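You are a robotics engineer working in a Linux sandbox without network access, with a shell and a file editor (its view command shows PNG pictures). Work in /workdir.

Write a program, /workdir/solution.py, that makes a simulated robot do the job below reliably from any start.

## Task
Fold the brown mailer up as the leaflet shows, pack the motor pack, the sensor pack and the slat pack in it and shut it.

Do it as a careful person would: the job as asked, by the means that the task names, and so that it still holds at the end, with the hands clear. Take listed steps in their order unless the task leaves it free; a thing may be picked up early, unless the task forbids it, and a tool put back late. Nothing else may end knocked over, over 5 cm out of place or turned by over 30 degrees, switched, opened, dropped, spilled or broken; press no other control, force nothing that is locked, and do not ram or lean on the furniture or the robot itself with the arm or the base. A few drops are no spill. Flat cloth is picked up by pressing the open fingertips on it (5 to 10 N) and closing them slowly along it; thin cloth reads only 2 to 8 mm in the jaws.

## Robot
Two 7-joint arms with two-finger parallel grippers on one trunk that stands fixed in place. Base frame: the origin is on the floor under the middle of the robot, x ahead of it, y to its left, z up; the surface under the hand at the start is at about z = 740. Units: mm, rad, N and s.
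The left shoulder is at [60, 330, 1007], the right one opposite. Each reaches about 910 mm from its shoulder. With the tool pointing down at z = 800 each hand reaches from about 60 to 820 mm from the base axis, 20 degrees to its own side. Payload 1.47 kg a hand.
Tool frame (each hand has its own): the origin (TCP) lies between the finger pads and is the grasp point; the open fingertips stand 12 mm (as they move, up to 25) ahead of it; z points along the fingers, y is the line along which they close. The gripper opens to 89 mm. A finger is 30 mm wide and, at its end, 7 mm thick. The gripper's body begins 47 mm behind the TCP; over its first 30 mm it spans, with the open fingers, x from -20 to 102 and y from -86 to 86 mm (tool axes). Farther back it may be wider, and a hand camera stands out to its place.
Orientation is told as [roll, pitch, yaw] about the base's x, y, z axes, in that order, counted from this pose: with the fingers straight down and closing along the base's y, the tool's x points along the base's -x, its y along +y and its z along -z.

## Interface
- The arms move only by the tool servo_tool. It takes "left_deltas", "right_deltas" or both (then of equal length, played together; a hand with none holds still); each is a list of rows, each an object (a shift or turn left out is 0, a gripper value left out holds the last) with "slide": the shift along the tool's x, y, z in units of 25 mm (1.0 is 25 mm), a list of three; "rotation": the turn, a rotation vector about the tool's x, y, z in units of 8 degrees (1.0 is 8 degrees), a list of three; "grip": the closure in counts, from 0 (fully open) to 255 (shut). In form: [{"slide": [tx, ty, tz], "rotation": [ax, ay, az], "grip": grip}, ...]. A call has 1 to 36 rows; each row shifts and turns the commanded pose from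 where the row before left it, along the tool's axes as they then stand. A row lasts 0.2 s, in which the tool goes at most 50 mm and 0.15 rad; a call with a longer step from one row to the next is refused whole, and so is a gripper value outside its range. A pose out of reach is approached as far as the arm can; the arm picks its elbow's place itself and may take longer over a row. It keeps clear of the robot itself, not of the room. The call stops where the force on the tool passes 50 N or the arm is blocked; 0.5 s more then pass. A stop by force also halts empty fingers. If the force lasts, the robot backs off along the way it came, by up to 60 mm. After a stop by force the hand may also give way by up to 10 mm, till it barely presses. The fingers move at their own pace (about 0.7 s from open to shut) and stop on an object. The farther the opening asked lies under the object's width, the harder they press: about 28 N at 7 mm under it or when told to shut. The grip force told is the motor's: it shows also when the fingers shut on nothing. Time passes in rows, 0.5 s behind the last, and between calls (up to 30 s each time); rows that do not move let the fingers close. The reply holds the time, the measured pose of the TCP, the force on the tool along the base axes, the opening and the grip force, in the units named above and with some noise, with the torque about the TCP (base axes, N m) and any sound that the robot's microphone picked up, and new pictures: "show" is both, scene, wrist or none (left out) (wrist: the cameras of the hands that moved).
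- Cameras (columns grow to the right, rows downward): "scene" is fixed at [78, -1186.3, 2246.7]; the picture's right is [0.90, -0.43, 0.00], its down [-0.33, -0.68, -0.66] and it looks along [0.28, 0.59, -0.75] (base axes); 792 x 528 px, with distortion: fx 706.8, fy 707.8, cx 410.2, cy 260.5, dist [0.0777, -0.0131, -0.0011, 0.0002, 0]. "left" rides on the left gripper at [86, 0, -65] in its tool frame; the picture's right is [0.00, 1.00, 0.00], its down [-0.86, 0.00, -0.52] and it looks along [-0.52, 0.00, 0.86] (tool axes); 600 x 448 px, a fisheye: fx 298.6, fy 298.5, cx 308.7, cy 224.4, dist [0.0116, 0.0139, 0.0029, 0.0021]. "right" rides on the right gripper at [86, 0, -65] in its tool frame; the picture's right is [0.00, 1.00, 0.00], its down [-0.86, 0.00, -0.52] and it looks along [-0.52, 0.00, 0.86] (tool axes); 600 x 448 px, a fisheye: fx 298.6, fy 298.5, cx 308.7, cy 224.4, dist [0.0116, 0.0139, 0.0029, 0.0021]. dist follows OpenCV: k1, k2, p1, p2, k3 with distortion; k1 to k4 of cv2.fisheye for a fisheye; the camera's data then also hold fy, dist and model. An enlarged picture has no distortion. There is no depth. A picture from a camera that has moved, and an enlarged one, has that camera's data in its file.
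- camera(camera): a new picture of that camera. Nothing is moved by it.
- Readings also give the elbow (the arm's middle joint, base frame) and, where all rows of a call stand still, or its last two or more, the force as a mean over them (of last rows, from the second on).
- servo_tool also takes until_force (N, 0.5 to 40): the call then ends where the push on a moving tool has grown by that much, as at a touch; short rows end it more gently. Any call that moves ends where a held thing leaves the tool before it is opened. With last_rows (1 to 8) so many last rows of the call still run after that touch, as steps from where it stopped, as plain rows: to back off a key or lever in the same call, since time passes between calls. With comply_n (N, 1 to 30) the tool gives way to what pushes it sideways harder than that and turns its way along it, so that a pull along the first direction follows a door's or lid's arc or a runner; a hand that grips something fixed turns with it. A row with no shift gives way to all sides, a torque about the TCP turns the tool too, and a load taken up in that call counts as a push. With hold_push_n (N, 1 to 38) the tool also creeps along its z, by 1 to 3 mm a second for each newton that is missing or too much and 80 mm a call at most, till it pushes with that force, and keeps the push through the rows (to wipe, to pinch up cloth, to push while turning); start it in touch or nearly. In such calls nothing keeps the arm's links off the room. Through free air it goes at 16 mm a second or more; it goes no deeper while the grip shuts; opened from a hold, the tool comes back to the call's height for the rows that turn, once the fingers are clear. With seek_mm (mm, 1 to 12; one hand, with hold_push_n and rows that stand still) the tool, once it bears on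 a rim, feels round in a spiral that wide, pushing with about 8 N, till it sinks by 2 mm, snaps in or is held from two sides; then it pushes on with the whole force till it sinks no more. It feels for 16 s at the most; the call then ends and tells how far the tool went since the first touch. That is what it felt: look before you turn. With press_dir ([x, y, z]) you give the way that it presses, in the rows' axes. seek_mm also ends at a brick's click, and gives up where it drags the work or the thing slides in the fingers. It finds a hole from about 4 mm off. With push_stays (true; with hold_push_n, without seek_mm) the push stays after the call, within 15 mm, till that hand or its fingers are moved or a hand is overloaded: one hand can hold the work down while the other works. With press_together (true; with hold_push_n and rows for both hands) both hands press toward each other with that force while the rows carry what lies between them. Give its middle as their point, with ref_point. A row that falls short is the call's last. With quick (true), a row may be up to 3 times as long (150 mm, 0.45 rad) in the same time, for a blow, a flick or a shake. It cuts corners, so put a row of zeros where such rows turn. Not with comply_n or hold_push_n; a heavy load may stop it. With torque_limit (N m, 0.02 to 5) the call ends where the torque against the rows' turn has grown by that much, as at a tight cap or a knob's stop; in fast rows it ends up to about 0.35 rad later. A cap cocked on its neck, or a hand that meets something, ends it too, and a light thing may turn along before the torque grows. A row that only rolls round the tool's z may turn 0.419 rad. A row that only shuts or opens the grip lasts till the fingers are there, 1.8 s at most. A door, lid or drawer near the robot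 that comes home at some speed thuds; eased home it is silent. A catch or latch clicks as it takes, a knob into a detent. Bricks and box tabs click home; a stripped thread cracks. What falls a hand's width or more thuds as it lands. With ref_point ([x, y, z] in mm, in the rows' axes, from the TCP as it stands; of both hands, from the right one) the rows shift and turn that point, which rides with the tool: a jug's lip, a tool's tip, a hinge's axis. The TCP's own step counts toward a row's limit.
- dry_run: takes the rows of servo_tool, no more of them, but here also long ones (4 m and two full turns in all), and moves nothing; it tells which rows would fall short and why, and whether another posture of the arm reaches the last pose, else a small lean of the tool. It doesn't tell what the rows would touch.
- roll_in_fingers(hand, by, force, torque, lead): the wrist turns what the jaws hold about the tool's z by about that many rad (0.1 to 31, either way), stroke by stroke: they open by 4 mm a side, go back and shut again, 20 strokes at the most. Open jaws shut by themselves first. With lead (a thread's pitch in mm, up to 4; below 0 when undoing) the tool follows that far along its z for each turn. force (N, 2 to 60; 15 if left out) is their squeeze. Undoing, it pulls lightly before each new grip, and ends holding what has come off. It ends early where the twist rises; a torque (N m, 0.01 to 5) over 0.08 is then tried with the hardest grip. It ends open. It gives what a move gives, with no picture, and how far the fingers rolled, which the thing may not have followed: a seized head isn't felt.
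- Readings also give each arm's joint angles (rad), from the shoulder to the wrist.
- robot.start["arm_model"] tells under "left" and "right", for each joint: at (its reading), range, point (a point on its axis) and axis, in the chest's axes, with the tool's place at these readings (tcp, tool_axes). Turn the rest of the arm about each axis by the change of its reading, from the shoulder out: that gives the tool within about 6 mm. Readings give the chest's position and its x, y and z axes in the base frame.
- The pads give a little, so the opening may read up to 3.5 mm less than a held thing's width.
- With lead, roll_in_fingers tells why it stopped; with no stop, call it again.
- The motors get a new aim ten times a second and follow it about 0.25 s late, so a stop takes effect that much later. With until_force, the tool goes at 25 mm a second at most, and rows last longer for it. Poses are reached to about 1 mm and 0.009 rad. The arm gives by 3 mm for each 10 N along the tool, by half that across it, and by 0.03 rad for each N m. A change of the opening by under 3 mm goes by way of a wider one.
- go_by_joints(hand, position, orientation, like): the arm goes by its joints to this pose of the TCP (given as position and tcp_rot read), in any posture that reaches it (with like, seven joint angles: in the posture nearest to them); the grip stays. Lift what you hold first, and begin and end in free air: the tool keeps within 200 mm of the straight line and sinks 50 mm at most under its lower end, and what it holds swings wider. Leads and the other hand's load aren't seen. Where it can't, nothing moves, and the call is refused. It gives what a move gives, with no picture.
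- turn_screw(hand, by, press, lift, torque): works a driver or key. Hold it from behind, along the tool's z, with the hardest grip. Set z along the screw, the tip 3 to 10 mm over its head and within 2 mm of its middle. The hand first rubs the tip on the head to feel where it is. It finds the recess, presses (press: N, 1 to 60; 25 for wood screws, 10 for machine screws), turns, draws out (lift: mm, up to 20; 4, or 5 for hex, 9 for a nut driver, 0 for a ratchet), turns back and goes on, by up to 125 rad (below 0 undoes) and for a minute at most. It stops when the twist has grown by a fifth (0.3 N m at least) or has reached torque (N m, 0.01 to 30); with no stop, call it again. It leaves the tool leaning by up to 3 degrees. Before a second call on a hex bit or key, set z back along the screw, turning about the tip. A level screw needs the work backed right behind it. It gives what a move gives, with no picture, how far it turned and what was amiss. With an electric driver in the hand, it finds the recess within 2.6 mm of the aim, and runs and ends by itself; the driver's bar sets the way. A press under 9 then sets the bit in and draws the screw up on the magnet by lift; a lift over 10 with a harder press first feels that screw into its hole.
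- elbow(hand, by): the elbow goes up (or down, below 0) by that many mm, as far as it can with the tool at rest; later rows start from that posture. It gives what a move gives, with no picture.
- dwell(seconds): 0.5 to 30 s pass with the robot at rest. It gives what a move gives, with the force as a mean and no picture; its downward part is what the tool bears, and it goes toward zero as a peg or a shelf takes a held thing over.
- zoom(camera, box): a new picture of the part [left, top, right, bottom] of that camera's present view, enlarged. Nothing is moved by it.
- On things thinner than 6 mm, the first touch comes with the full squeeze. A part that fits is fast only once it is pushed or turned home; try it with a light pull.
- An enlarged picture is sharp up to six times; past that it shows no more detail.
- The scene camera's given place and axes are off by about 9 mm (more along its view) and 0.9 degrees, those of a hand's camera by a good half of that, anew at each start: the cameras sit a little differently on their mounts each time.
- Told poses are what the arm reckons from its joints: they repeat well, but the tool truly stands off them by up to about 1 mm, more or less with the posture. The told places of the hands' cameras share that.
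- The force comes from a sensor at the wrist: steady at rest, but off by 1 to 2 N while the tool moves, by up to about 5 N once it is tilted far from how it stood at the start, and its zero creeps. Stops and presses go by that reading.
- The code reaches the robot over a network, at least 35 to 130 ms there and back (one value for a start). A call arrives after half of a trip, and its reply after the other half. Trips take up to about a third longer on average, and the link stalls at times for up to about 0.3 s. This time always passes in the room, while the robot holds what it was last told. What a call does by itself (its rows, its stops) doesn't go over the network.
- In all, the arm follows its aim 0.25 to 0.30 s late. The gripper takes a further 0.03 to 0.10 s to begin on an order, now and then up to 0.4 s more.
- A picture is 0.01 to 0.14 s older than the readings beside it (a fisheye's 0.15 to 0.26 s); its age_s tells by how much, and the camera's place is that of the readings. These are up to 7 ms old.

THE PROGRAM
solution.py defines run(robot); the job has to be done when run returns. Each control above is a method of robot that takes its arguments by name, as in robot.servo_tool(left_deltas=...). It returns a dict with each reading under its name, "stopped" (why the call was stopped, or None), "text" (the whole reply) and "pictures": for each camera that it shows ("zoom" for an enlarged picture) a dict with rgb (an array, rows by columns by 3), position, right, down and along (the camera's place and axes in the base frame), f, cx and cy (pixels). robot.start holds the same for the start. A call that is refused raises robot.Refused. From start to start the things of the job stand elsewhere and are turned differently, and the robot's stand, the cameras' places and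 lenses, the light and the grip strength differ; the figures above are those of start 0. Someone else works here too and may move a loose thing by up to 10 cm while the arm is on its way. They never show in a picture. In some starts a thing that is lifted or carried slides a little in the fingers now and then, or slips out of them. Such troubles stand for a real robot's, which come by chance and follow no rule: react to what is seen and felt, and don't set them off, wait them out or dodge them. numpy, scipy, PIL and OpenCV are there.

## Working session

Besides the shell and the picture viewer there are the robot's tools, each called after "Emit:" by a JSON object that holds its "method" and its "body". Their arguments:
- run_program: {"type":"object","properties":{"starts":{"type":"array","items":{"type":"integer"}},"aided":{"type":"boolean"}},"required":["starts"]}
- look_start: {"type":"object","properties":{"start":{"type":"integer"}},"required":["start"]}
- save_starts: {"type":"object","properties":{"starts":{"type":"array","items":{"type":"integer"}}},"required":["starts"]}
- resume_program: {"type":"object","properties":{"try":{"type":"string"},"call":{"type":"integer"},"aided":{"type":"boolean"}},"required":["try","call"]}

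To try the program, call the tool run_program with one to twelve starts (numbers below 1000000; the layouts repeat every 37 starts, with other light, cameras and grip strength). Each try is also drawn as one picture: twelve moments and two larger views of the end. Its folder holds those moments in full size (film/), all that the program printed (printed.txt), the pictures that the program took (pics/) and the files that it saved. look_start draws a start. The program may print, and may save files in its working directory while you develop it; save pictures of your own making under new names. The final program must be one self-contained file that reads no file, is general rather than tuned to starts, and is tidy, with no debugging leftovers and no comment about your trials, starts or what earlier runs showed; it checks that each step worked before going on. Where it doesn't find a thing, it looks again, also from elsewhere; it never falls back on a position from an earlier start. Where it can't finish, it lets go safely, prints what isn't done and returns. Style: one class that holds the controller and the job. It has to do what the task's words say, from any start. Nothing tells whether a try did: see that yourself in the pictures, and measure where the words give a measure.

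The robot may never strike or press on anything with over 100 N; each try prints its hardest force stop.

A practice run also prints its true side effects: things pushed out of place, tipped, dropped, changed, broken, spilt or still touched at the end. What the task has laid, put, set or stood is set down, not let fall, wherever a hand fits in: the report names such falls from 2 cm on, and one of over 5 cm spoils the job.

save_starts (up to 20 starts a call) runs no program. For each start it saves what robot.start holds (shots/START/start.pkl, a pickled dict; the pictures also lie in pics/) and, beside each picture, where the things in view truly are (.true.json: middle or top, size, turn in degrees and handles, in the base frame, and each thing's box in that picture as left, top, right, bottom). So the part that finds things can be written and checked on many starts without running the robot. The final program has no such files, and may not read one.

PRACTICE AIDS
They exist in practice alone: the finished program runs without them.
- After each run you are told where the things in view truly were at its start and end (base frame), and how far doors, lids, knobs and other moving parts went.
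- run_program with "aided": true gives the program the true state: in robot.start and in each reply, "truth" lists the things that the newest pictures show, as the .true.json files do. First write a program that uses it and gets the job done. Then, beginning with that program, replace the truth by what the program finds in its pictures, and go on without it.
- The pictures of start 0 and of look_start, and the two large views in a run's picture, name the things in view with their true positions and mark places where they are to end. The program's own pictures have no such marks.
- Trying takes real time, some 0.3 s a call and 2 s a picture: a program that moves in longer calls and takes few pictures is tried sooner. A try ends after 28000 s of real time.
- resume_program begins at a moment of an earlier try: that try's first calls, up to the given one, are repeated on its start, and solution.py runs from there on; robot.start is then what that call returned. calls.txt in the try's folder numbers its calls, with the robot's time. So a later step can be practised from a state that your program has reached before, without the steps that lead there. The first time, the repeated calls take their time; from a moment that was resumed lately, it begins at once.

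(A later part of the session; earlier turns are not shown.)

```bash
cd /workdir && sed -n 1,430p dev/main.py
```

```text
"""Folds the brown mailer, packs the three packs in it and shuts it.

The mailer's frame has its origin on the table under the middle of the mailer's
floor, x towards its right wall, y towards its lid and z up. Lengths are in mm,
angles in degrees unless a name says otherwise.
"""
from collections import namedtuple
from contextlib import contextmanager, suppress
from functools import partial
from itertools import takewhile

import cv2
import numpy as np
from scipy.ndimage import binary_fill_holes, map_coordinates
from scipy.optimize import least_squares
from scipy.spatial.transform import Rotation

Pose = namedtuple("Pose", "p R opening")
View = namedtuple("View", "hand picture clear card telling")
Panel = namedtuple("Panel", "parent hinge axis outline")
X, Y, Z = np.eye(3)
BOTH = ("left", "right")
# The hand that works on each side of the mailer once its lid is towards the robot.
HANDS = {1: "left", -1: "right"}
TOOL_DOWN = np.diag([-1.0, 1.0, -1.0])
TABLE = 740.0
OPEN = 88.8
HALF_CARD = 1.4
HALF_FINGER = 15.5
SCOOP = (-15.0, -40.0, 84.5)
PIVOT = np.array([0.0, 45.0, 0.0])
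# Inside corners of the blank's outline, right then left: the corner and the outward normals of its two edges.
NOOKS = [((x * side, y), (side, 0), (across * side, along)) for side in (1, -1)
         for x, y, across, along in ((135, -55.5, 0, -1), (135, 55.5, 0, 1), (72.5, 214.4, 0.324, 0.946))]
# Pairs of those corners between which two fingertips hold the blank.
CAGES = [(0, 4), (0, 5), (3, 1), (3, 2), (4, 0), (5, 0), (1, 3), (2, 3)]
# A pack's width, length and height, and how much red, green and blue its print takes out of its label's white.
PACKS = {"sensor pack": ((36, 66, 20), (0.50, 0.13, 0.58)),
         "slat pack": ((32, 56, 20), (-0.05, 0.30, 0.62)),
         "motor pack": ((42, 72, 26), (0.60, 0.42, 0.08))}
PACK_LEAN = 11.0
# Where the packs wait, from the grey table's near left corner.
PARKING = {"motor pack": (80, -50), "sensor pack": (40, 55), "slat pack": (40, 145)}
# Behind and left of these points, from the same corner, lie the folded shirts and the other table's work.
TAKEN = [(165, -255), (125, 25)]
BASKET = -765.0
# Boxes round a hand in its tool frame, without the fingers: links, body and wrist, camera.
HAND_BOXES = [((-15, -86, -75), (15, 86, -35)), ((-45, -55, -290), (45, 55, -47)), ((38, -18, -128), (114, 18, -64))]


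def vec(*values):
    return np.array(values, float)


def unit(v):
    return np.asarray(v, float) / (np.linalg.norm(v) + 1e-12)


def sin(angle):
    return np.sin(np.radians(angle))


def cos(angle):
    return np.cos(np.radians(angle))


def heading(v):
    return np.degrees(np.arctan2(v[1], v[0]))


def wrap(angle, period=360.0):
    return (angle + period / 2) % period - period / 2


def turn(rotvec):
    """Rotation matrix of a rotation vector given in degrees."""
    return cv2.Rodrigues(np.radians(np.asarray(rotvec, float)))[0]


def turn_of(R):
    return np.degrees(Rotation.from_matrix(R).as_rotvec())


def apart(a, b):
    """How far two poses are apart, a degree counted as a millimetre."""
    return np.linalg.norm(a.p - b.p) + np.linalg.norm(turn_of(a.R.T @ b.R))


def tip_ahead(opening):
    """How far the fingertips stand ahead of the TCP at this opening."""
    return np.sqrt(54.7 ** 2 - (opening / 2 - 9.4) ** 2) - 29.5


def blend(keys, step):
    """Rows of numbers between the key rows, about `step` apart in the first column."""
    keys = np.array(keys, float)
    rows = [keys[0]]
    for a, b in zip(keys, keys[1:]):
        count = max(1, int(np.ceil(abs(b[0] - a[0]) / step)))
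        rows += list(np.linspace(a, b, count + 1)[1:])
    return rows


def make_panels():
    """The blank's panels, parents first; those of the left and right side are named (name, -1) and (name, 1)."""
    middle = {
        "floor": (None, 0, [(88.3, -54), (88.3, 54)]),
        "front wall": ("floor", -54, [(85.8, -54), (85.8, -114.5), (10.5, -114.5), (7.4, -107), (1, -104)]),
        "back wall": ("floor", 54, [(85.8, 54), (85.8, 115.2)]),
        "lid": ("back wall", 115.2, [(78, 115.2), (78, 213), (72.5, 219.4)]),
        "flap": ("lid", 219.4, [(72.5, 219.4), (72.5, 258), (67, 269.5), (56, 275)])}
    ear = [(85, 56.5), (135, 56.5), (135, 97), (111, 111), (85, 112)]
    sided = {
        "front ear": ("front wall", 85, [(x, -y) for x, y in ear]),
        "back ear": ("back wall", 85, ear),
        "wing": ("lid", 77.2, [(77, 117), (92, 121), (104, 128), (118, 143), (129, 162), (129, 195), (77, 212.5)]),
        "outer wall": ("floor", 88.3, [(88.3, -55.5), (149.3, -55.5), (149.3, 55.5), (88.3, 55.5)]),
        "wall top": ("outer wall", 149.3, [(149.3, -51.5), (156, -51.5), (156, 51.5), (149.3, 51.5)]),
        "inner wall": ("wall top", 156, [(156, -51.5), (216.5, -48.5), (216.5, 48.5), (156, 51.5)])}

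    def both_faces(corners):
        line = np.vstack([np.linspace(a, b, int(np.hypot(*np.subtract(b, a)) / 7) + 1, endpoint=False)
                          for a, b in zip(corners, corners[1:] + corners[:1])])
        return np.array([np.c_[line, np.full(len(line), z)] for z in (0, 2 * HALF_CARD)])

    panels = {name: Panel(parent, vec(0, y, HALF_CARD), np.sign(y) * X,
                          both_faces(half + [(-a, b) for a, b in half[::-1]]))
              for name, (parent, y, half) in middle.items()}
    for side in (-1, 1):
        for name, (parent, x, corners) in sided.items():
            panels[name, side] = Panel(parent if parent in middle else (parent, side), vec(side * x, 0, HALF_CARD),
                                       -side * Y, both_faces(corners) * (side, 1, 1))
    return panels


PANELS = make_panels()


def mailer_outlines(station, folds):
    """The outlines of both faces of all panels in the base frame; a station is x, y and yaw."""
    frames, outlines = {None: (turn(Z * station[2]), vec(station[0], station[1], TABLE))}, []
    for name, panel in PANELS.items():
        R, p = frames[panel.parent]
        bent = R @ turn(panel.axis * folds.get(name, 0.0))
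        frames[name] = bent, p + (R - bent) @ panel.hinge
        outlines += list(panel.outline @ bent.T + frames[name][1])
    return outlines


def project(picture, mount, points):
    """Pixels of a hand camera for these points; `mount` is the shift and turn by which the camera sits off."""
    axes = np.array([picture["right"], picture["down"], picture["along"]]).T
    q = ((points - picture["position"]) @ axes - mount[:3]) @ turn(mount[3:])
    radius = np.hypot(q[..., 0], q[..., 1]) + 1e-9
    angle = np.arctan2(radius, q[..., 2])
    scale = angle * np.polyval([*picture["dist"][::-1], 1], np.minimum(angle, 1.4) ** 2) / radius
    return q[..., :2] * scale[..., None] * (picture["f"], picture["fy"]) + (picture["cx"], picture["cy"])


def card_mask(rgb, clear):
    """The largest patch of brown card in a picture."""
    smooth = cv2.GaussianBlur(rgb.astype(np.float32), (0, 0), 1.0) + 4
    warm, red = np.log(smooth[..., 0] / smooth[..., 2]), np.log(smooth[..., 0] / smooth[..., 1])
    lit = clear & (smooth[..., 0] > 25)
    grey = lit & (np.abs(warm + 0.05) < 0.25)
    warm, red = warm - np.median(warm[grey]), red - np.median(red[grey])
    brown = lit & (warm > 0.2) & (red > 0.12 * warm) & (red < 0.62 * warm)
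    if not brown.any():
        return brown
    card = (brown & (warm > 0.5 * np.median(warm[brown]))).astype(np.uint8)
    card = cv2.morphologyEx(cv2.medianBlur(card, 3), cv2.MORPH_CLOSE, np.ones((5, 5), np.uint8))
    _, labels, stats, _ = cv2.connectedComponentsWithStats(card)
    areas = np.r_[0, stats[1:, cv2.CC_STAT_AREA]]
    return (areas > 0.15 * areas.max())[labels]


def telling_mask(rgb, clear, card):
    """The pixels that show either card or surely no mailer: not its shaded inside, nor what lies in it."""
    hull = np.zeros(card.shape, np.uint8)
    if card.any():
        cv2.fillConvexPoly(hull, cv2.convexHull(cv2.findNonZero(np.uint8(card))), 1)
    unknown = (hull > 0) & (~clear | (cv2.blur(rgb, (3, 3)).max(axis=2) < 32))
    return clear & (card | ~binary_fill_holes(card | unknown))


def pack_match(image, step, name):
    """How well the top of this pack, lengthwise down the image, matches round each pixel of a view from above."""
    (width, length, _), ink = PACKS[name]

    def colour(x, y, *size, source=image):
        mean = cv2.blur(source, [int(extent / step) | 1 for extent in size])
        return np.roll(mean, (-round(y / step), -round(x / step)), (0, 1))

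    def step_between(a, b):
        return np.linalg.norm((a - b) / label, axis=2)

    label = np.maximum(colour(0, 0, 0.86 * width, 0.42 * length), 30)
    weakest, strongest = [[colour(side * 0.2 * width, 0, 0.4 * width, 0.36 * length, source=channel) for side in (-1, 1)]
                          for channel in (image.min(axis=2), image.max(axis=2))]
    whiteness = np.minimum(*weakest) / np.maximum(np.maximum(*strongest), 40)
    inks, edges, tests = [], [], [2.5 * (whiteness - 0.53)]
    for end in (-1, 1):
        y, size = 0.37 * end * length, 0.22 * length
        printed = colour(0, y, 0.9 * width, size)
        taken = 1 - printed / label
        amount = taken @ unit(ink)
        beside = [step_between(printed, colour(side * (width / 2 + 4), y, 5, size)) for side in (-1, 1)]
        inks.append(amount - 2 * np.linalg.norm(taken - amount[..., None] * unit(ink), axis=2))
        glare = printed.max(axis=2) > 248
        tests += [inks[-1] + 0.3 * glare, 1.5 * np.maximum(*beside)]
        edges += [step_between(*[colour(0, end * (length / 2 + d), width, 3) for d in (-2, 2)]),
                  step_between(*[colour(end * (width / 2 + d), 0, 3, length) for d in (-2, 2)])]
    seen = cv2.erode(np.uint8(image[..., 0] + image[..., 2] > 0), np.ones((int(length / step), int(width / step) + 6), np.uint8))
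    return seen * np.min(tests + [np.maximum(*inks)], axis=0) * np.mean(np.sqrt(edges), axis=0) ** 2


class MailerJob:
    def __init__(self, robot):
        self.robot = robot
        self.reply = robot.start
        self.shoulder = {"left": vec(60, 330, 1007), "right": vec(60, -330, 1007)}
        self.aim = {hand: self.measured(hand) for hand in BOTH}
        self.room = None
        self.folds = {}
        self.springy = {"back wall", "lid"}
        self.mount = {hand: np.zeros(6) for hand in BOTH}
        self.station = vec(560, -200, 0)
        self.views = []
        self.clicks = 0

    @property
    def origin(self):
        return vec(*self.station[:2], TABLE)

    @property
    def yaw(self):
        return self.station[2]

    # ---- readings and motion ----

    def call(self, control, **arguments):
        """Calls one of the robot's controls, keeps its readings and counts the clicks that it heard."""
        self.reply = {**self.reply, **getattr(self.robot, control)(**arguments)}
        self.clicks += sum(line.count("click") for line in self.reply["text"].splitlines() if line.startswith("heard"))
        return self.reply

    def measured(self, hand):
        R = Rotation.from_euler("xyz", self.reply[hand + "_tcp_rot"]).as_matrix() @ TOOL_DOWN
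        return Pose(vec(*self.reply[hand + "_position"]), R, self.reply[hand + "_opening"])

    def pinches(self, hand, layers=None):
        """Whether this hand's jaws are shut on card, or on so many layers of it."""
        opening = self.measured(hand).opening
        return self.aim[hand].opening == 0 and (abs(opening - 3 * layers) < 1 + layers if layers else opening > 1.5)

    def resync(self, hand):
        self.aim[hand] = self.measured(hand)._replace(opening=self.aim[hand].opening)

    def send(self, paths, **options):
        """One servo call: each hand goes through its poses, one pose a row."""
        rows = {}
        for hand, path in paths.items():
            rows[hand + "_deltas"] = [
                {"slide": (a.R.T @ (b.p - a.p) / 25).tolist(),
                 "rotation": (turn_of(a.R.T @ b.R) / 8).tolist(),
                 "grip": int(np.clip(round(255 * (1 - b.opening / OPEN)), 0, 255))}
                for a, b in zip([self.aim[hand]] + path, path)]
            self.aim[hand] = path[-1]
        self.call("servo_tool", **rows, **options)
        trouble = self.reply["stopped"] or ("out of reach" in self.reply["text"] and "out of reach")
        if trouble or options:
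            for hand in paths:
                self.resync(hand)
        return trouble

    def wrist_angles(self, hand, pose):
        """The tool's lean (a rotation vector) and the heading of its camera.

        The heading is counted so that it never passes the arm's own shoulder,
        where the last joint has its stop.
        """
        axis = np.cross(-Z, pose.R[:, 2])
        lean = unit(axis) * np.degrees(np.arctan2(np.linalg.norm(axis), -pose.R[2, 2]))
        outward = heading(pose.p - 200 * pose.R[:, 2] - self.shoulder[hand])
        return np.r_[lean, outward + wrap(heading(turn(-lean) @ pose.R[:, 0]) - outward)]

    def steps(self, hand, poses, speed, free=False):
        """Rows from the present aim through the poses; `free` unwinds the wrist on the way."""
        rows = []
        for a, b in zip([self.aim[hand], *poses], poses):
            start, end = self.wrist_angles(hand, a), self.wrist_angles(hand, b)
            if not free:
                end[3] = start[3] + wrap(end[3] - start[3])
            swing = np.linalg.norm(end[:3] - start[:3]) + abs(end[3] - start[3])
            count = int(np.ceil(max(np.linalg.norm(b.p - a.p) / (0.2 * speed), swing / 8.3, 1)))
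            for t in np.arange(1, count + 1) / count:
                w = start + t * (end - start)
                R = turn(w[:3]) @ turn(Z * (w[3] + 180)) @ TOOL_DOWN
                rows.append(Pose(a.p + t * (b.p - a.p), R, a.opening + t * (b.opening - a.opening)))
        return rows

    def play(self, rows):
        """Sends the rows of one hand or both; a stop that only tells of a moving hand's lost touch is passed over."""
        holders = [hand for hand in BOTH if hand not in rows and self.pinches(hand)]
        while count := max(map(len, rows.values())):
            rows = {hand: path + path[-1:] * (count - len(path)) for hand, path in rows.items()}
            trouble, done = self.send({hand: path[:36] for hand, path in rows.items()}), 36
            if not all(map(self.pinches, holders)):
                raise RuntimeError("the mailer slipped out of the jaws")
            if trouble and "left the tool" not in trouble:
                raise RuntimeError(f"a move ended early ({trouble})")
            if trouble:
                gaps = [[apart(row, self.aim[hand]) for row in path[:36]] for hand, path in rows.items()]
                done = min(np.argmin(np.sum(gaps, axis=0)) + 1, count - 1)
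            rows = {hand: self.steps(hand, path[done:], 240.0) for hand, path in rows.items()}

    def move(self, hand, *poses, speed=120.0):
        self.play({hand: self.steps(hand, poses, speed)})

    def together(self, poses):
        """These hands go through their poses at once, in free air."""
        self.play({hand: self.steps(hand, path, 230.0, free=True) for hand, path in poses.items()})
        for hand in poses:
            self.resync(hand)

    def fly(self, hand, *poses):
        self.together({hand: poses})

    def straighten(self, hand):
        """Brings the elbow back over the line from shoulder to hand, before the shoulder winds up to its stop."""
        joints = self.reply[hand + "_joint angles"]
        if abs(joints[2]) < 0.5:
            return
        side = 1 if hand == "left" else -1
        outward = heading(self.aim[hand].p - self.shoulder[hand])
        like = np.radians([-side * outward, 15, 0, 90, 0, 80, side * wrap(heading(self.aim[hand].R[:, 0]) - outward)])
        with suppress(self.robot.Refused):
            self.call("go_by_joints", hand=hand, position=list(self.reply[hand + "_position"]),
                      orientation=list(self.reply[hand + "_tcp_rot"]), like=like.tolist())
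            self.resync(hand)

    def above(self, pose, height):
        """The same pose with the TCP at this height over the table."""
        return pose._replace(p=vec(pose.p[0], pose.p[1], TABLE + height))

    def shifted(self, pose, shift):
        """The same pose shifted along the mailer's axes."""
        return pose._replace(p=pose.p + turn(Z * self.yaw) @ shift)

    def wait(self, seconds):
        self.call("dwell", seconds=seconds)

    def grip(self, hand, opening):
        self.send({hand: [self.aim[hand]._replace(opening=opening)]})
        return self.measured(hand).opening

    def touch(self, hand, shift, newtons=3.0):
        """Goes along the mailer's axes till the hand meets something; tells whether it did."""
        rows = self.steps(hand, [self.shifted(self.aim[hand], shift)], max(10.0, np.linalg.norm(shift) / 7))
        return bool(self.send({hand: rows}, until_force=newtons))

    def press(self, hand, newtons, rows):
        """Presses straight down through the rows and goes on pressing afterwards."""
        self.send({hand: rows}, hold_push_n=newtons, press_dir=(-self.aim[hand].R[2]).tolist(), push_stays=True)

    def back_off(self, hand):
        """Sets down or lets go of what the hand holds and draws it back along its fingers, or else to its own side."""
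        with suppress(RuntimeError, self.robot.Refused):
            self.resync(hand)
            opening = self.measured(hand).opening
            if opening > self.aim[hand].opening + 1:
                if opening > 15:
                    self.touch(hand, -150 * Z)
                self.grip(hand, min(opening + 14, OPEN))
        for shift in (-90 * self.aim[hand].R[:, 2], 0.4 * self.shoulder[hand] * Y + 30 * Z):
            with suppress(RuntimeError, self.robot.Refused):
                return self.move(hand, self.aim[hand]._replace(p=self.aim[hand].p + shift), speed=80.0)

    @contextmanager
    def guarded(self, *hands):
        """Ends a move that has gone wrong by drawing these hands back; the next look tells what is to do."""
        try:
            yield
        except RuntimeError as trouble:
            print(f"Drawing back: {trouble}.")
            for hand in hands:
                self.back_off(hand)

    # ---- seeing ----

    def pixels(self, view, points):
        return project(view.picture, self.mount[view.hand], points)

    def view(self, hand, picture=None):
        """A picture of this hand's camera, with the pixels that no hand hides and those that show card."""
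        picture = picture or self.call("camera", camera=hand)["pictures"][hand]
        clear = np.zeros(picture["rgb"].shape[:2], np.uint8)
        cv2.circle(clear, (int(picture["cx"]), int(picture["cy"])), int(picture["f"]), 1, -1)
        clear = cv2.erode(clear, np.ones((7, 7), np.uint8), borderValue=0)
        lattice = np.array(list(np.ndindex(3, 3, 3))) / 2
        for other in BOTH:
            pose = self.measured(other)
            half, tip = pose.opening / 2, tip_ahead(pose.opening)
            boxes = [box for side in (-1, 1) for box in (((-17, side * (half - 2), -35), (19, side * (half + 16), tip + 3)),
                                                         ((-15, side * half, -50), (17, side * (half + 32), tip - 38)))]
            for low, high in boxes + (HAND_BOXES if other != hand else [((-20, -86, -60), (30, 86, -42))]):
                corners = pose.p + (low + lattice * np.subtract(high, low)) @ pose.R.T
                corners = corners[(corners - picture["position"]) @ picture["along"] > 0]
                if len(corners):
                    hull = cv2.convexHull(project(picture, self.mount[hand], corners).astype(np.int32))
                    cv2.fillConvexPoly(clear, hull, 0)
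        card = card_mask(picture["rgb"], clear > 0)
        return View(hand, picture, clear > 0, card, telling_mask(picture["rgb"], clear > 0, card))

    def silhouette(self, view, outlines):
        shape = np.zeros(view.card.shape, np.uint8)
        pixels = np.round(16 * self.pixels(view, np.vstack(outlines))).astype(np.int32)
        for polygon in np.split(pixels, np.cumsum([len(outline) for outline in outlines[:-1]])):
            cv2.fillPoly(shape, [polygon], 1, shift=4)
        return shape > 0

    def mismatch(self, views, station, folds):
        """The share of the mailer's picture in which model and views disagree."""
        outlines = mailer_outlines(station, {**self.folds, **folds})
        shapes = [self.silhouette(view, outlines) & view.telling for view in views]
        return (sum(np.sum(shape ^ view.card) + 200 for shape, view in zip(shapes, views))
                / sum(np.sum(shape | view.card) + 200 for shape, view in zip(shapes, views)))

    def centred(self, views, station, folds):
        """The station shifted till the middle of the model's silhouette lies on that of the card."""
```

```bash
cd /workdir && sed -n 430,860p dev/main.py
```

```text
        """The station shifted till the middle of the model's silhouette lies on that of the card."""
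        for _ in range(3):
            outlines = mailer_outlines(station, {**self.folds, **folds})
            middle, slopes, gaps = np.vstack(outlines).mean(axis=0), [0.01 * np.eye(2)], [np.zeros(2)]
            for view in views:
                shapes = view.card, self.silhouette(view, outlines) & view.telling
                card, model = [vec(m["m10"], m["m01"], m["m00"] + 1) for m in map(cv2.moments, np.uint8(shapes))]
                weight = min(card[2], model[2]) / 1e4
                slopes.append(weight * (self.pixels(view, middle + np.array([X, Y])) - self.pixels(view, middle)).T)
                gaps.append(weight * (card[:2] / card[2] - model[:2] / model[2]))
            station = station + np.r_[np.linalg.lstsq(np.vstack(slopes), np.hstack(gaps), rcond=None)[0], 0]
        return station

    def fit(self, views, station, folds, calibrate=False):
        """Station and fold angles, or station and camera mounts, for which the model's rim lies on the card's."""
        names, hands = list(folds), list(self.mount) if calibrate else []
        first = values = np.hstack([station, [folds[name] for name in names], *[self.mount[hand] for hand in hands], 0])
        spread = np.hstack([[100] * 3, [2] * len(names), [8, 8, 8, 0.8, 0.8, 0.8] * len(hands), 0.2])
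        depths = [sum(sign * np.maximum(cv2.distanceTransform(np.uint8(area), cv2.DIST_L2, 5) - 0.5, 0)
                      for sign, area in ((1, view.card), (-1, ~view.card))) for view in views]

        def model(values):
            self.mount.update(zip(hands, values[3 + len(names):-1].reshape(-1, 6)))
            return mailer_outlines(values[:3], {**self.folds, **dict(zip(names, values[3:]))})

        def rim(view, outlines):
            inner = cv2.erode(np.uint8(self.silhouette(view, outlines)), np.ones((3, 3), np.uint8))
            usable = cv2.erode(np.uint8(view.telling), np.ones((7, 7), np.uint8)) > inner
            return map_coordinates(np.uint8(usable), self.pixels(view, np.vstack(outlines)).T[::-1], order=0) > 0

        def errors(values):
            points = np.vstack(model(values))
            return np.hstack([map_coordinates(depth, self.pixels(view, points[chosen]).T[::-1], float, 1, "nearest")
                              - values[-1] for view, depth, chosen in zip(views, depths, rims)] + [(values - first) / spread])

        for tolerance in (5.0, 2.0, 1.0):
            rims = [rim(view, model(values)) for view in views]
            values = least_squares(errors, values, bounds=(first - 6 * spread, first + 6 * spread),
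                                   loss="cauchy", f_scale=tolerance, max_nfev=15).x
        model(values)
        return values[:3], dict(zip(names, values[3:]))

    def find_mailer(self, views, guess, folds, turns):
        """Station, these fold angles refined, and mismatch of the mailer, sought at these turns from a guess."""
        searched = min((self.centred(views, guess + angle * Z, folds) for angle in turns),
                       key=lambda station: self.mismatch(views, station, folds))
        fits = [self.fit(views, station, folds) for station in (guess, searched)]
        return min([(*fit, self.mismatch(views, *fit)) for fit in fits], key=lambda fit: fit[2])

    def from_above(self, view, station, reach, step, height):
        """The view laid on a level plane round a station, and each pixel's x and y."""
        line = np.arange(-reach, reach + step, step)
        grid = np.dstack(np.meshgrid(line, line)) @ turn(Z * station[2])[:2, :2].T + station[:2]
        pixels = self.pixels(view, np.dstack([grid, np.full(grid.shape[:2], TABLE + height)])).astype(np.float32)
        return cv2.remap(np.float32(view.picture["rgb"] * view.clear[..., None]), pixels, None, cv2.INTER_LINEAR), grid

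    def find_pack(self, view, name, middle, reach, floor=0.0):
        """The match, x, y and yaw of the likeliest place of a pack round a point, on the free table."""
        best = vec(0, middle[0], middle[1], 0)
        for reach, step, turns in ((reach + 45, 3.0, range(0, 180, 15)), (56, 1.0, range(-12, 13, 2))):
            found = []
            for angle in turns:
                image, grid = self.from_above(view, best[1:] + angle * Z, reach, step, floor + PACKS[name][0][2])
                elsewhere = np.all([grid < self.room] + [grid > self.room + corner for corner in TAKEN], axis=3)
                match = np.where(elsewhere.any(axis=0), -1, pack_match(image, step, name))
                found.append((match.max(), *grid.reshape(-1, 2)[np.argmax(match)], best[3] + angle))
            best = vec(*max(found))
        return best

    def find_corner(self, view):
        """The near right corner of the blue table, or None."""
        image, grid = self.from_above(view, vec(350, 330, 0), 330, 2.0, 0.0)
        hue, saturation, value = cv2.split(cv2.cvtColor(cv2.blur(image, (3, 3)), cv2.COLOR_RGB2HSV))
        _, labels, stats, _ = cv2.connectedComponentsWithStats(np.uint8((abs(hue - 196) < 13) & (saturation > 0.4) & (value > 45)))
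        areas = np.r_[0, stats[1:, cv2.CC_STAT_AREA]]
        if areas.max() < 2000:
            return None
        blue = labels == np.argmax(areas)
        fronts, sides = [np.where(blue, grid[..., k], np.inf).min(axis=1 - k) for k in (0, 1)]
        return vec(*[np.percentile(line[np.isfinite(line)], 15) for line in (fronts, sides)])

    def upright(self, hand, spot, height, camera):
        """The open hand pointing down, as near to this spot and camera heading as the arm allows."""
        shoulder = self.shoulder[hand][:2]
        outward = np.asarray(spot[:2]) - shoulder
        spot = shoulder + unit(outward) * np.clip(np.linalg.norm(outward), 300, 770 - 0.55 * height)
        camera = heading(outward) + np.clip(wrap(camera - heading(outward)), -150, 150)
        return Pose(vec(*spot, TABLE + height), self.attitude(0, 0, camera), OPEN)

    def lookout(self, hand, camera=0.0, height=315.0):
        """The pose from which this hand overlooks the mailer from its own side."""
        side = 1 if hand == "left" else -1
        middle = np.vstack(mailer_outlines(self.station, self.folds)).mean(axis=0)
        return self.upright(hand, middle + (30, 220 * side, 0), height, camera * side)

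    def look(self, poses):
        """Views from these poses, to which the hands go up first and then across."""
        with self.guarded(*poses):
            self.together({hand: [self.above(self.aim[hand], max(self.aim[hand].p[2] - TABLE, 190)), pose]
                           for hand, pose in poses.items()})
        for hand in poses:
            self.straighten(hand)
        self.wait(0.5)
        return [self.view(hand) for hand in poses]

    def survey(self, goal=(), *misses, hands=BOTH, margin=0.004):
        """Takes the mailer's station and folds over from a look.

        Tells whether they are those of the goal, that is, no miss fits better by more than the margin.
        """
        loose = {name: self.folds[name] for name in sorted(self.springy) if name in self.folds}
        for camera, turns in ((0, range(-30, 31, 15)), (50, range(0, 360, 15)), (100, range(0, 360, 15))):
            self.views = self.look({hand: self.lookout(hand, camera) for hand in hands})
            fits = [self.find_mailer(self.views, self.station, {**loose, **dict(folds)}, turns)
                    for folds in (goal, *misses)]
            best = min(fits, key=lambda fit: fit[2] + margin * (fit is not fits[0]))
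            if best[2] < 0.15:
                self.station = best[0]
                self.folds.update(best[1])
                return best is fits[0]
        raise RuntimeError("the mailer does not look as it should")

    def achieve(self, action, goal, *misses, hands=BOTH):
        """Repeats an action of these hands till the mailer is seen with the fold angles of the goal."""
        for margin in (0.004, 0.012, 0.02, 0.02):
            with self.guarded(*hands):
                action()
            if self.survey(goal, *misses, hands=hands, margin=margin):
                return
        raise RuntimeError("a fold does not stay")

    # ---- poses in the mailer's frame ----

    @staticmethod
    def attitude(lean_x, lean_y, camera):
        """Tool axes for a wrist that leans towards x and y, with the camera at this heading."""
        return turn(vec(-lean_y, lean_x, 0)) @ turn(Z * (camera + 180)) @ TOOL_DOWN

    @staticmethod
    def bulge(R, normal):
        """How far the middle of the shut fingertips stands off a plane that they touch."""
        n = R.T @ normal
        return max(HALF_FINGER * abs(n[0]) + 6 * abs(n[1]), 8 * abs(n[0]) + 13.5 * abs(n[1]) - 9 * abs(n[2]))

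    def at(self, tip, R, opening=0.0, side=1):
        """The pose with the middle of the fingertips at `tip`; side -1 mirrors it to the left."""
        mirror = np.diag([side, 1.0, 1.0])
        frame = turn(Z * self.yaw)
        R = frame @ mirror @ R @ np.diag([1.0, side, 1.0])
        return Pose(self.origin + frame @ mirror @ tip - tip_ahead(opening) * R[:, 2], R, opening)

    def sweep(self, hinge, flat, inward, keys, side=1, step=7.0):
        """Poses in which the shut fingers push a flap round its crease.

        A key is (fold angle, radius, lean to x, lean to y, camera heading).
        """
        poses = []
        for angle, radius, *attitude in blend(keys, step):
            R = self.attitude(*attitude)
            along = cos(angle) * flat + sin(angle) * inward
            normal = sin(angle) * flat - cos(angle) * inward
            poses.append(self.at(hinge + radius * along + (self.bulge(R, normal) + HALF_CARD) * normal, R, side=side))
        return poses

    def edge_sweep(self, hinge, flat, length, face, keys, side=1):
        """Poses in which a narrow side of the shut fingers pushes a flap up by its far edge.

        A key is (fold angle, lean to x, lean to y, camera heading); `face` is 1 for the camera's side.
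        """
        poses = []
        for angle, *attitude in blend(keys, 5.0):
            R = self.attitude(*attitude)
            edge = hinge + length * (cos(angle) * flat + sin(angle) * Z)
            poses.append(self.at(edge + 17 * R[:, 2] - face * (HALF_FINGER + HALF_CARD) * R[:, 0], R, side=side))
        return poses

    def scoop(self, hinge_y, length, last):
        """Poses in which the left hand takes the overhanging front edge up on its slanted fingers."""
        hinge = vec(25 if hinge_y < 0 else -25, hinge_y, HALF_CARD)
        return (self.edge_sweep(hinge, -Y, length, 1, [(-500 / length, *SCOOP), (50, *SCOOP)])
                + self.sweep(hinge, -Y, Z, [(50, length - 17, *SCOOP)] + last)[1:])

    def hold(self, hand, pose, approach=80 * Z, newtons=24.0):
        self.fly(hand, self.shifted(pose, approach), self.shifted(pose, 12 * Z))
        self.move(hand, self.shifted(pose, 3 * Z))
        self.press(hand, newtons, [self.aim[hand]] * 5)

    def rise(self, hand, height):
        self.fly(hand, self.above(self.aim[hand], height))

    def bench(self, depth, y, limits, yaw):
        """A station this far behind the table's edge, as near to y as the limits from its left end allow."""
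        return vec(self.room[0] + depth, np.clip(y, *(self.room[1] + vec(*limits))), yaw)

    # ---- the blank and the room ----

    def look_round(self):
        """Finds the blank, the cameras' true mounts and the near left corner of the grey table."""
        views = [self.view(hand, self.reply["pictures"][hand]) for hand in BOTH]
        for _ in range(3):
            self.station = self.find_mailer(views, self.station, {}, range(0, 360, 15))[0]
            views = []
            for camera, height in ((170, 260), (90, 190), (0, 315)):
                views += self.look({hand: self.lookout(hand, camera, height) for hand in BOTH})
            self.station, _, mismatch = self.find_mailer(views, self.station, {}, range(-30, 31, 15))
            if mismatch < 0.14:
                break
        else:
            raise RuntimeError("the mailer's blank is nowhere to be seen")
        self.station = self.fit(views, self.station, {}, calibrate=True)[0]
        for spot in ((400, 200), (450, 380), (300, 60)):
            corner = self.find_corner(*self.look({"left": self.upright("left", spot, 315, 0)}))
            if corner is not None:
                self.room = corner + (160, 0)
                return
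        raise RuntimeError("the blue table is nowhere to be seen")

    def nook_pose(self, hand, nook, station, gap):
        """The shut fingertips on the table in an inside corner of the blank, its pivot at the station."""
        frame = turn(Z * station[2])
        corner = vec(station[0], station[1], TABLE) + frame @ (vec(*nook[0], 0) - PIVOT)
        outward = (corner - self.shoulder[hand])[:2]
        lean = np.clip((np.linalg.norm(outward) - 670) / 4.5, 0, 25)
        R = turn(Z * heading(outward)) @ self.attitude(-lean, 0, 90)
        normals = np.c_[nook[1:], (0, 0)] @ frame.T
        standoff = gap + abs(normals @ R[:, :2]) @ (HALF_FINGER, 5)
        tip = corner + np.r_[np.linalg.solve(normals[:, :2], standoff), self.bulge(R, Z)]
        return Pose(tip - tip_ahead(0) * R[:, 2], R, 0.0)

    def within_bounds(self, poses):
        """Whether these poses are in reach, on the free part of the table and clear of each other's arms."""
        arms = []
        for hand, pose in poses.items():
            outward, spot = (pose.p - self.shoulder[hand])[:2], pose.p[:2] - self.room
            free = np.all(spot > (5, BASKET + 35)) and np.any(spot + 15 < TAKEN[0])
            if not (free and 280 < np.linalg.norm(outward) < 785):
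                return False
            arms.append(np.linspace(pose.p[:2] - 0.6 * outward, pose.p[:2], 12))
        return len(arms) == 1 or np.linalg.norm(arms[0][:, None] - arms[1], axis=2).min() > 150

    def course(self, nooks, stations):
        """The pivot's way through the stations, as far as the hands can go in these corners."""
        course = [self.station + turn(Z * self.yaw) @ PIVOT]
        for station in stations:
            count = int(np.linalg.norm((station - course[-1]) * (1, 1, 3)) / 8) + 1
            course += list(np.linspace(course[-1], station, count + 1)[1:])
        return list(takewhile(lambda station: self.within_bounds(
            {hand: self.nook_pose(hand, nook, station, 2.5) for hand, nook in nooks.items()}), course))

    def steer(self, nooks, course):
        """Slides the blank along the course with the fingertips that stand on the table in these corners."""
        starts = {hand: self.nook_pose(hand, nook, course[0], 10.0) for hand, nook in nooks.items()}
        self.together({hand: [self.above(pose, 150), self.shifted(pose, 6 * Z)] for hand, pose in starts.items()})
        stops = ([(course[0], gap) for gap in (10, 10, 8, 6, 4)] + [(station, 2.5) for station in course]
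                 + [(course[-1], 2.5), (course[-1], 7.0)])
        paths = {}
        for hand, nook in nooks.items():
            self.touch(hand, -10 * Z)
            lift = (self.aim[hand].p[2] - 2 - starts[hand].p[2]) * Z
            paths[hand] = [self.shifted(self.nook_pose(hand, nook, *stop), lift) for stop in stops]
            paths[hand].append(self.above(paths[hand][-1], 150))
        self.together(paths)
        self.station = course[-1] - turn(Z * course[-1][2]) @ PIVOT

    def lay_blank(self):
        """Lays the blank with its front wall over the table's edge, facing the gap between the shoulders."""
        goal = self.bench(120, -125, (-520, -402), -90)
        goal[2] += heading(goal[:2] - (-100, -125))
        for _ in range(12):
            self.survey()
            frame = turn(Z * self.yaw)
            pivot = self.station + frame @ PIVOT
            goal[2] = self.yaw + wrap(goal[2] - self.yaw)
            if np.all(abs(pivot - goal) < (9, 15, 5)):
                return
            way = [vec(*(self.room + (188, -505 + 35 * max(0, -cos(yaw)) ** 2)), yaw)
                   for yaw in np.linspace(self.yaw, goal[2], int(abs(goal[2] - self.yaw) / 20) * 2)] + [goal]
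            cages = [{"left": NOOKS[a], "right": NOOKS[b]} for a, b in CAGES]
            cages.sort(key=lambda cage: frame[1, :2] @ np.subtract(cage["right"][0], cage["left"][0]))
            plan = max([(cage, self.course(cage, way)) for cage in cages], key=lambda plan: len(plan[1]))
            if len(plan[1]) < 3:
                shoves = [({hand: nook}, self.course({hand: nook}, [pivot + 40 * frame @ unit(PIVOT - (*nook[0], 0))]))
                          for hand in BOTH for nook in NOOKS]
                shoves = [shove for shove in shoves if len(shove[1]) > 2]
                if not shoves:
                    raise RuntimeError("the blank lies out of reach")
                plan = min(shoves, key=lambda shove: np.linalg.norm(shove[1][-1] - way[0]))
            with self.guarded(*plan[0]):
                self.steer(*plan)
        raise RuntimeError("the blank does not come to lie at the table's edge")

    # ---- front and back wall ----

    def break_back_crease(self):
        """Holds the back wall down, stands the floor up and tips it back, which lifts the lid off the table."""
        self.hold("right", self.at(vec(40, 96, 11), self.attitude(22, 24, 95)))
        path = self.scoop(54, 168.5, [(103, 142, *SCOOP)])
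        start = self.shifted(path[0], -25 * Y)
        self.fly("left", self.above(start, 150), start)
        self.move("left", *path)
        self.move("left", *path[:10:-1], self.shifted(path[11], vec(0, -50, 20)), speed=150.0)
        self.fly("left", self.at(vec(-200, -60, 190), self.attitude(-30, 0, 30)))
        R = self.attitude(22, 0, 90)
        self.rise("right", 150)
        self.fly("right", self.at(vec(40, -15, 150), R))
        self.move("right", self.at(vec(40, -15, 90), R), self.at(vec(40, -30, 15), R), speed=60.0)
        self.rise("right", 110)

    def raise_back_wall(self):
        """Folds the back wall far past upright and keeps it there, so that it springs back to nearly upright."""
        hinge, first = vec(0, 54, HALF_CARD), min(self.folds["back wall"] - 9, 50)
        up = self.edge_sweep(hinge, Y, 221, -1, [(first, 15, -12, 88), (60, 15, 0, 90), (88, 15, 6, 91)])
        over = self.sweep(hinge, Y, Z, [(92, 204, 15, 14, 92), (103, 185, 15, 24, 93), (116, 145, 15, 25, 93),
                                        (128, 100, 15, 15, 92), (136, 80, 15, 8, 91), (144, 76, 15, 5, 91)])
        self.hold("left", self.at(vec(-147, -5, 8), self.attitude(-38, 0, 90)))
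        self.fly("right", self.at(vec(190, 150, 180), self.attitude(15, -8, 90)),
                 self.shifted(up[0], vec(150, 0, 20)), up[0])
        self.move("right", *up, *over, speed=150.0)
        self.wait(24)
        self.move("right", *over[::-1], self.shifted(over[0], vec(0, 20, 50)), speed=200.0)
        self.rise("left", 110)

    def raise_front_wall(self):
        path = self.scoop(-54, 60.5, [(90, 40, *SCOOP), (144, 46, -15, -34, 85.5)])
        start = self.shifted(path[0], -25 * Y)
        self.fly("right", self.at(vec(200, 70, 260), self.attitude(25, 0, 90)))
        self.hold("right", self.at(vec(82, 14, 8), self.attitude(36, -5, 90)), vec(70, 0, 60))
        self.fly("left", self.at(vec(-165, -140, 110), self.attitude(*SCOOP)), self.above(start, 80), start)
        self.move("left", *path, speed=60.0)
        self.wait(24)
        self.move("left", *path[:13:-2], self.shifted(path[14], vec(0, -20, 50)))
        self.fly("left", self.at(vec(-330, -20, 200), self.attitude(0, 0, 90)))
        self.fly("right", *[self.shifted(self.aim["right"], shift) for shift in (vec(20, 0, 30), vec(90, 0, 90))])

    def raise_walls(self):
        for _ in range(3):
            self.lay_blank()
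            with self.guarded(*BOTH):
                self.break_back_crease()
            if self.survey({"back wall": 37, "lid": 1}, {"back wall": 0, "lid": 0}):
                break
        else:
            raise RuntimeError("the back wall does not come up")
        self.achieve(self.raise_back_wall, *[{"back wall": angle} for angle in (81, 59, 37)])
        self.achieve(self.raise_front_wall, *[{"front wall": angle} for angle in (81, 50, 25, 0)])

    # ---- holding and sliding the mailer ----

    def pinch_card(self, hand, layers):
        self.grip(hand, 0.0)
        if not self.pinches(hand, layers):
            raise RuntimeError(f"the {hand} hand did not get hold of the card")

    def take_front_wall(self):
        def grip(opening):
            return self.at(vec(50, -55, 27), self.attitude(15, -2, 0), opening, -1)

        start = self.shifted(grip(45.0), -6 * Y)
        self.fly("right", self.above(start, 120), start)
        self.move("right", grip(12.0), speed=10.0)
        self.pinch_card("right", 1)

    def hold_side_wall(self, side):
        """Sees to it that the hand on this side holds the box by its side wall."""
        def grip(opening):
            return self.at(vec(85, -12, 34), self.attitude(0, -25, -90), opening, side)

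        hand = HANDS[side]
        for attempt in range(4):
            if self.pinches(hand, 3) and apart(self.aim[hand], grip(0.0)) < 14:
                return
            if self.pinches(hand) or attempt:
                self.back_off(hand)
                self.stand_by(side)
                self.survey(hands=[hand])
            with suppress(RuntimeError):
                self.fly(hand, self.shifted(grip(36.0), vec(0, -35, 85)), grip(36.0))
                self.move(hand, grip(16.0))
                self.grip(hand, 0.0)
        raise RuntimeError(f"the {hand} hand did not get hold of the box")

    def release(self, hand):
        self.grip(hand, 36.0)
        self.fly(hand, self.shifted(self.above(self.aim[hand], 130), -20 * Y))

    def let_go(self, side):
        self.release(HANDS[side])
        self.stand_by(side)

    def stand_by(self, side):
        self.fly(HANDS[side], self.at(vec(200, -60, 170), self.attitude(10, 0, -60), side=side))

    def slide(self, stations):
        """Slides the mailer that the right hand holds through the stations; tells whether it got there."""
        frame, held, path = turn(Z * self.yaw), self.aim["right"], []
        spot, R = frame.T @ (held.p - self.origin), frame.T @ held.R
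        for station in stations:
            for self.station in np.linspace(self.station, station, int(abs(station[2] - self.yaw) / 7) + 2)[1:]:
                frame = turn(Z * self.yaw)
                path.append(held._replace(p=self.origin + frame @ spot, R=frame @ R))
        self.move("right", *path, speed=90.0)
        self.survey({"front wall": 88}, hands=["left"])
        error = self.station - stations[-1]
        return self.pinches("right") and np.hypot(*error[:2]) < 25 and abs(wrap(error[2])) < 10

    def turn_round(self):
        """Takes the mailer by its front wall and turns it clockwise till its lid is towards the robot."""
        middle = self.room + (np.clip(530 - self.room[0], 125, 173), -505)
        depth = np.clip(480 - self.room[0], 80, 100)
        for _ in range(3):
            yaw = self.yaw - 90 - wrap(self.yaw - 180)
            self.fly("left", self.upright("left", self.origin + (-20, 380, 0), 290, 0))
            if self.yaw - yaw > 120:
                self.fly("right", self.at(vec(200, -80, 130), self.attitude(10, 0, 150)))
            with self.guarded("right"):
                self.take_front_wall()
                if self.slide([vec(*middle, self.yaw), vec(*middle, yaw), self.bench(depth, -60, (-432, -405), yaw)]):
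                    return
                self.release("right")
            self.survey({"front wall": 80}, hands=["left"])
        raise RuntimeError("the mailer could not be turned round")

    def slide_box(self, y=40.0, limits=(-400, -245)):
        """Slides the box along the table's edge, by default to where both hands reach over it beside the packs."""
        for _ in range(3):
            self.hold_side_wall(-1)
            self.fly("left", self.upright("left", self.room + (40, 100), 280, 0))
            with self.guarded("right"):
                if self.slide([self.bench(75, y, limits, self.yaw + wrap(90 - self.yaw))]):
                    return self.let_go(-1)
            self.survey(hands=["left"])
```

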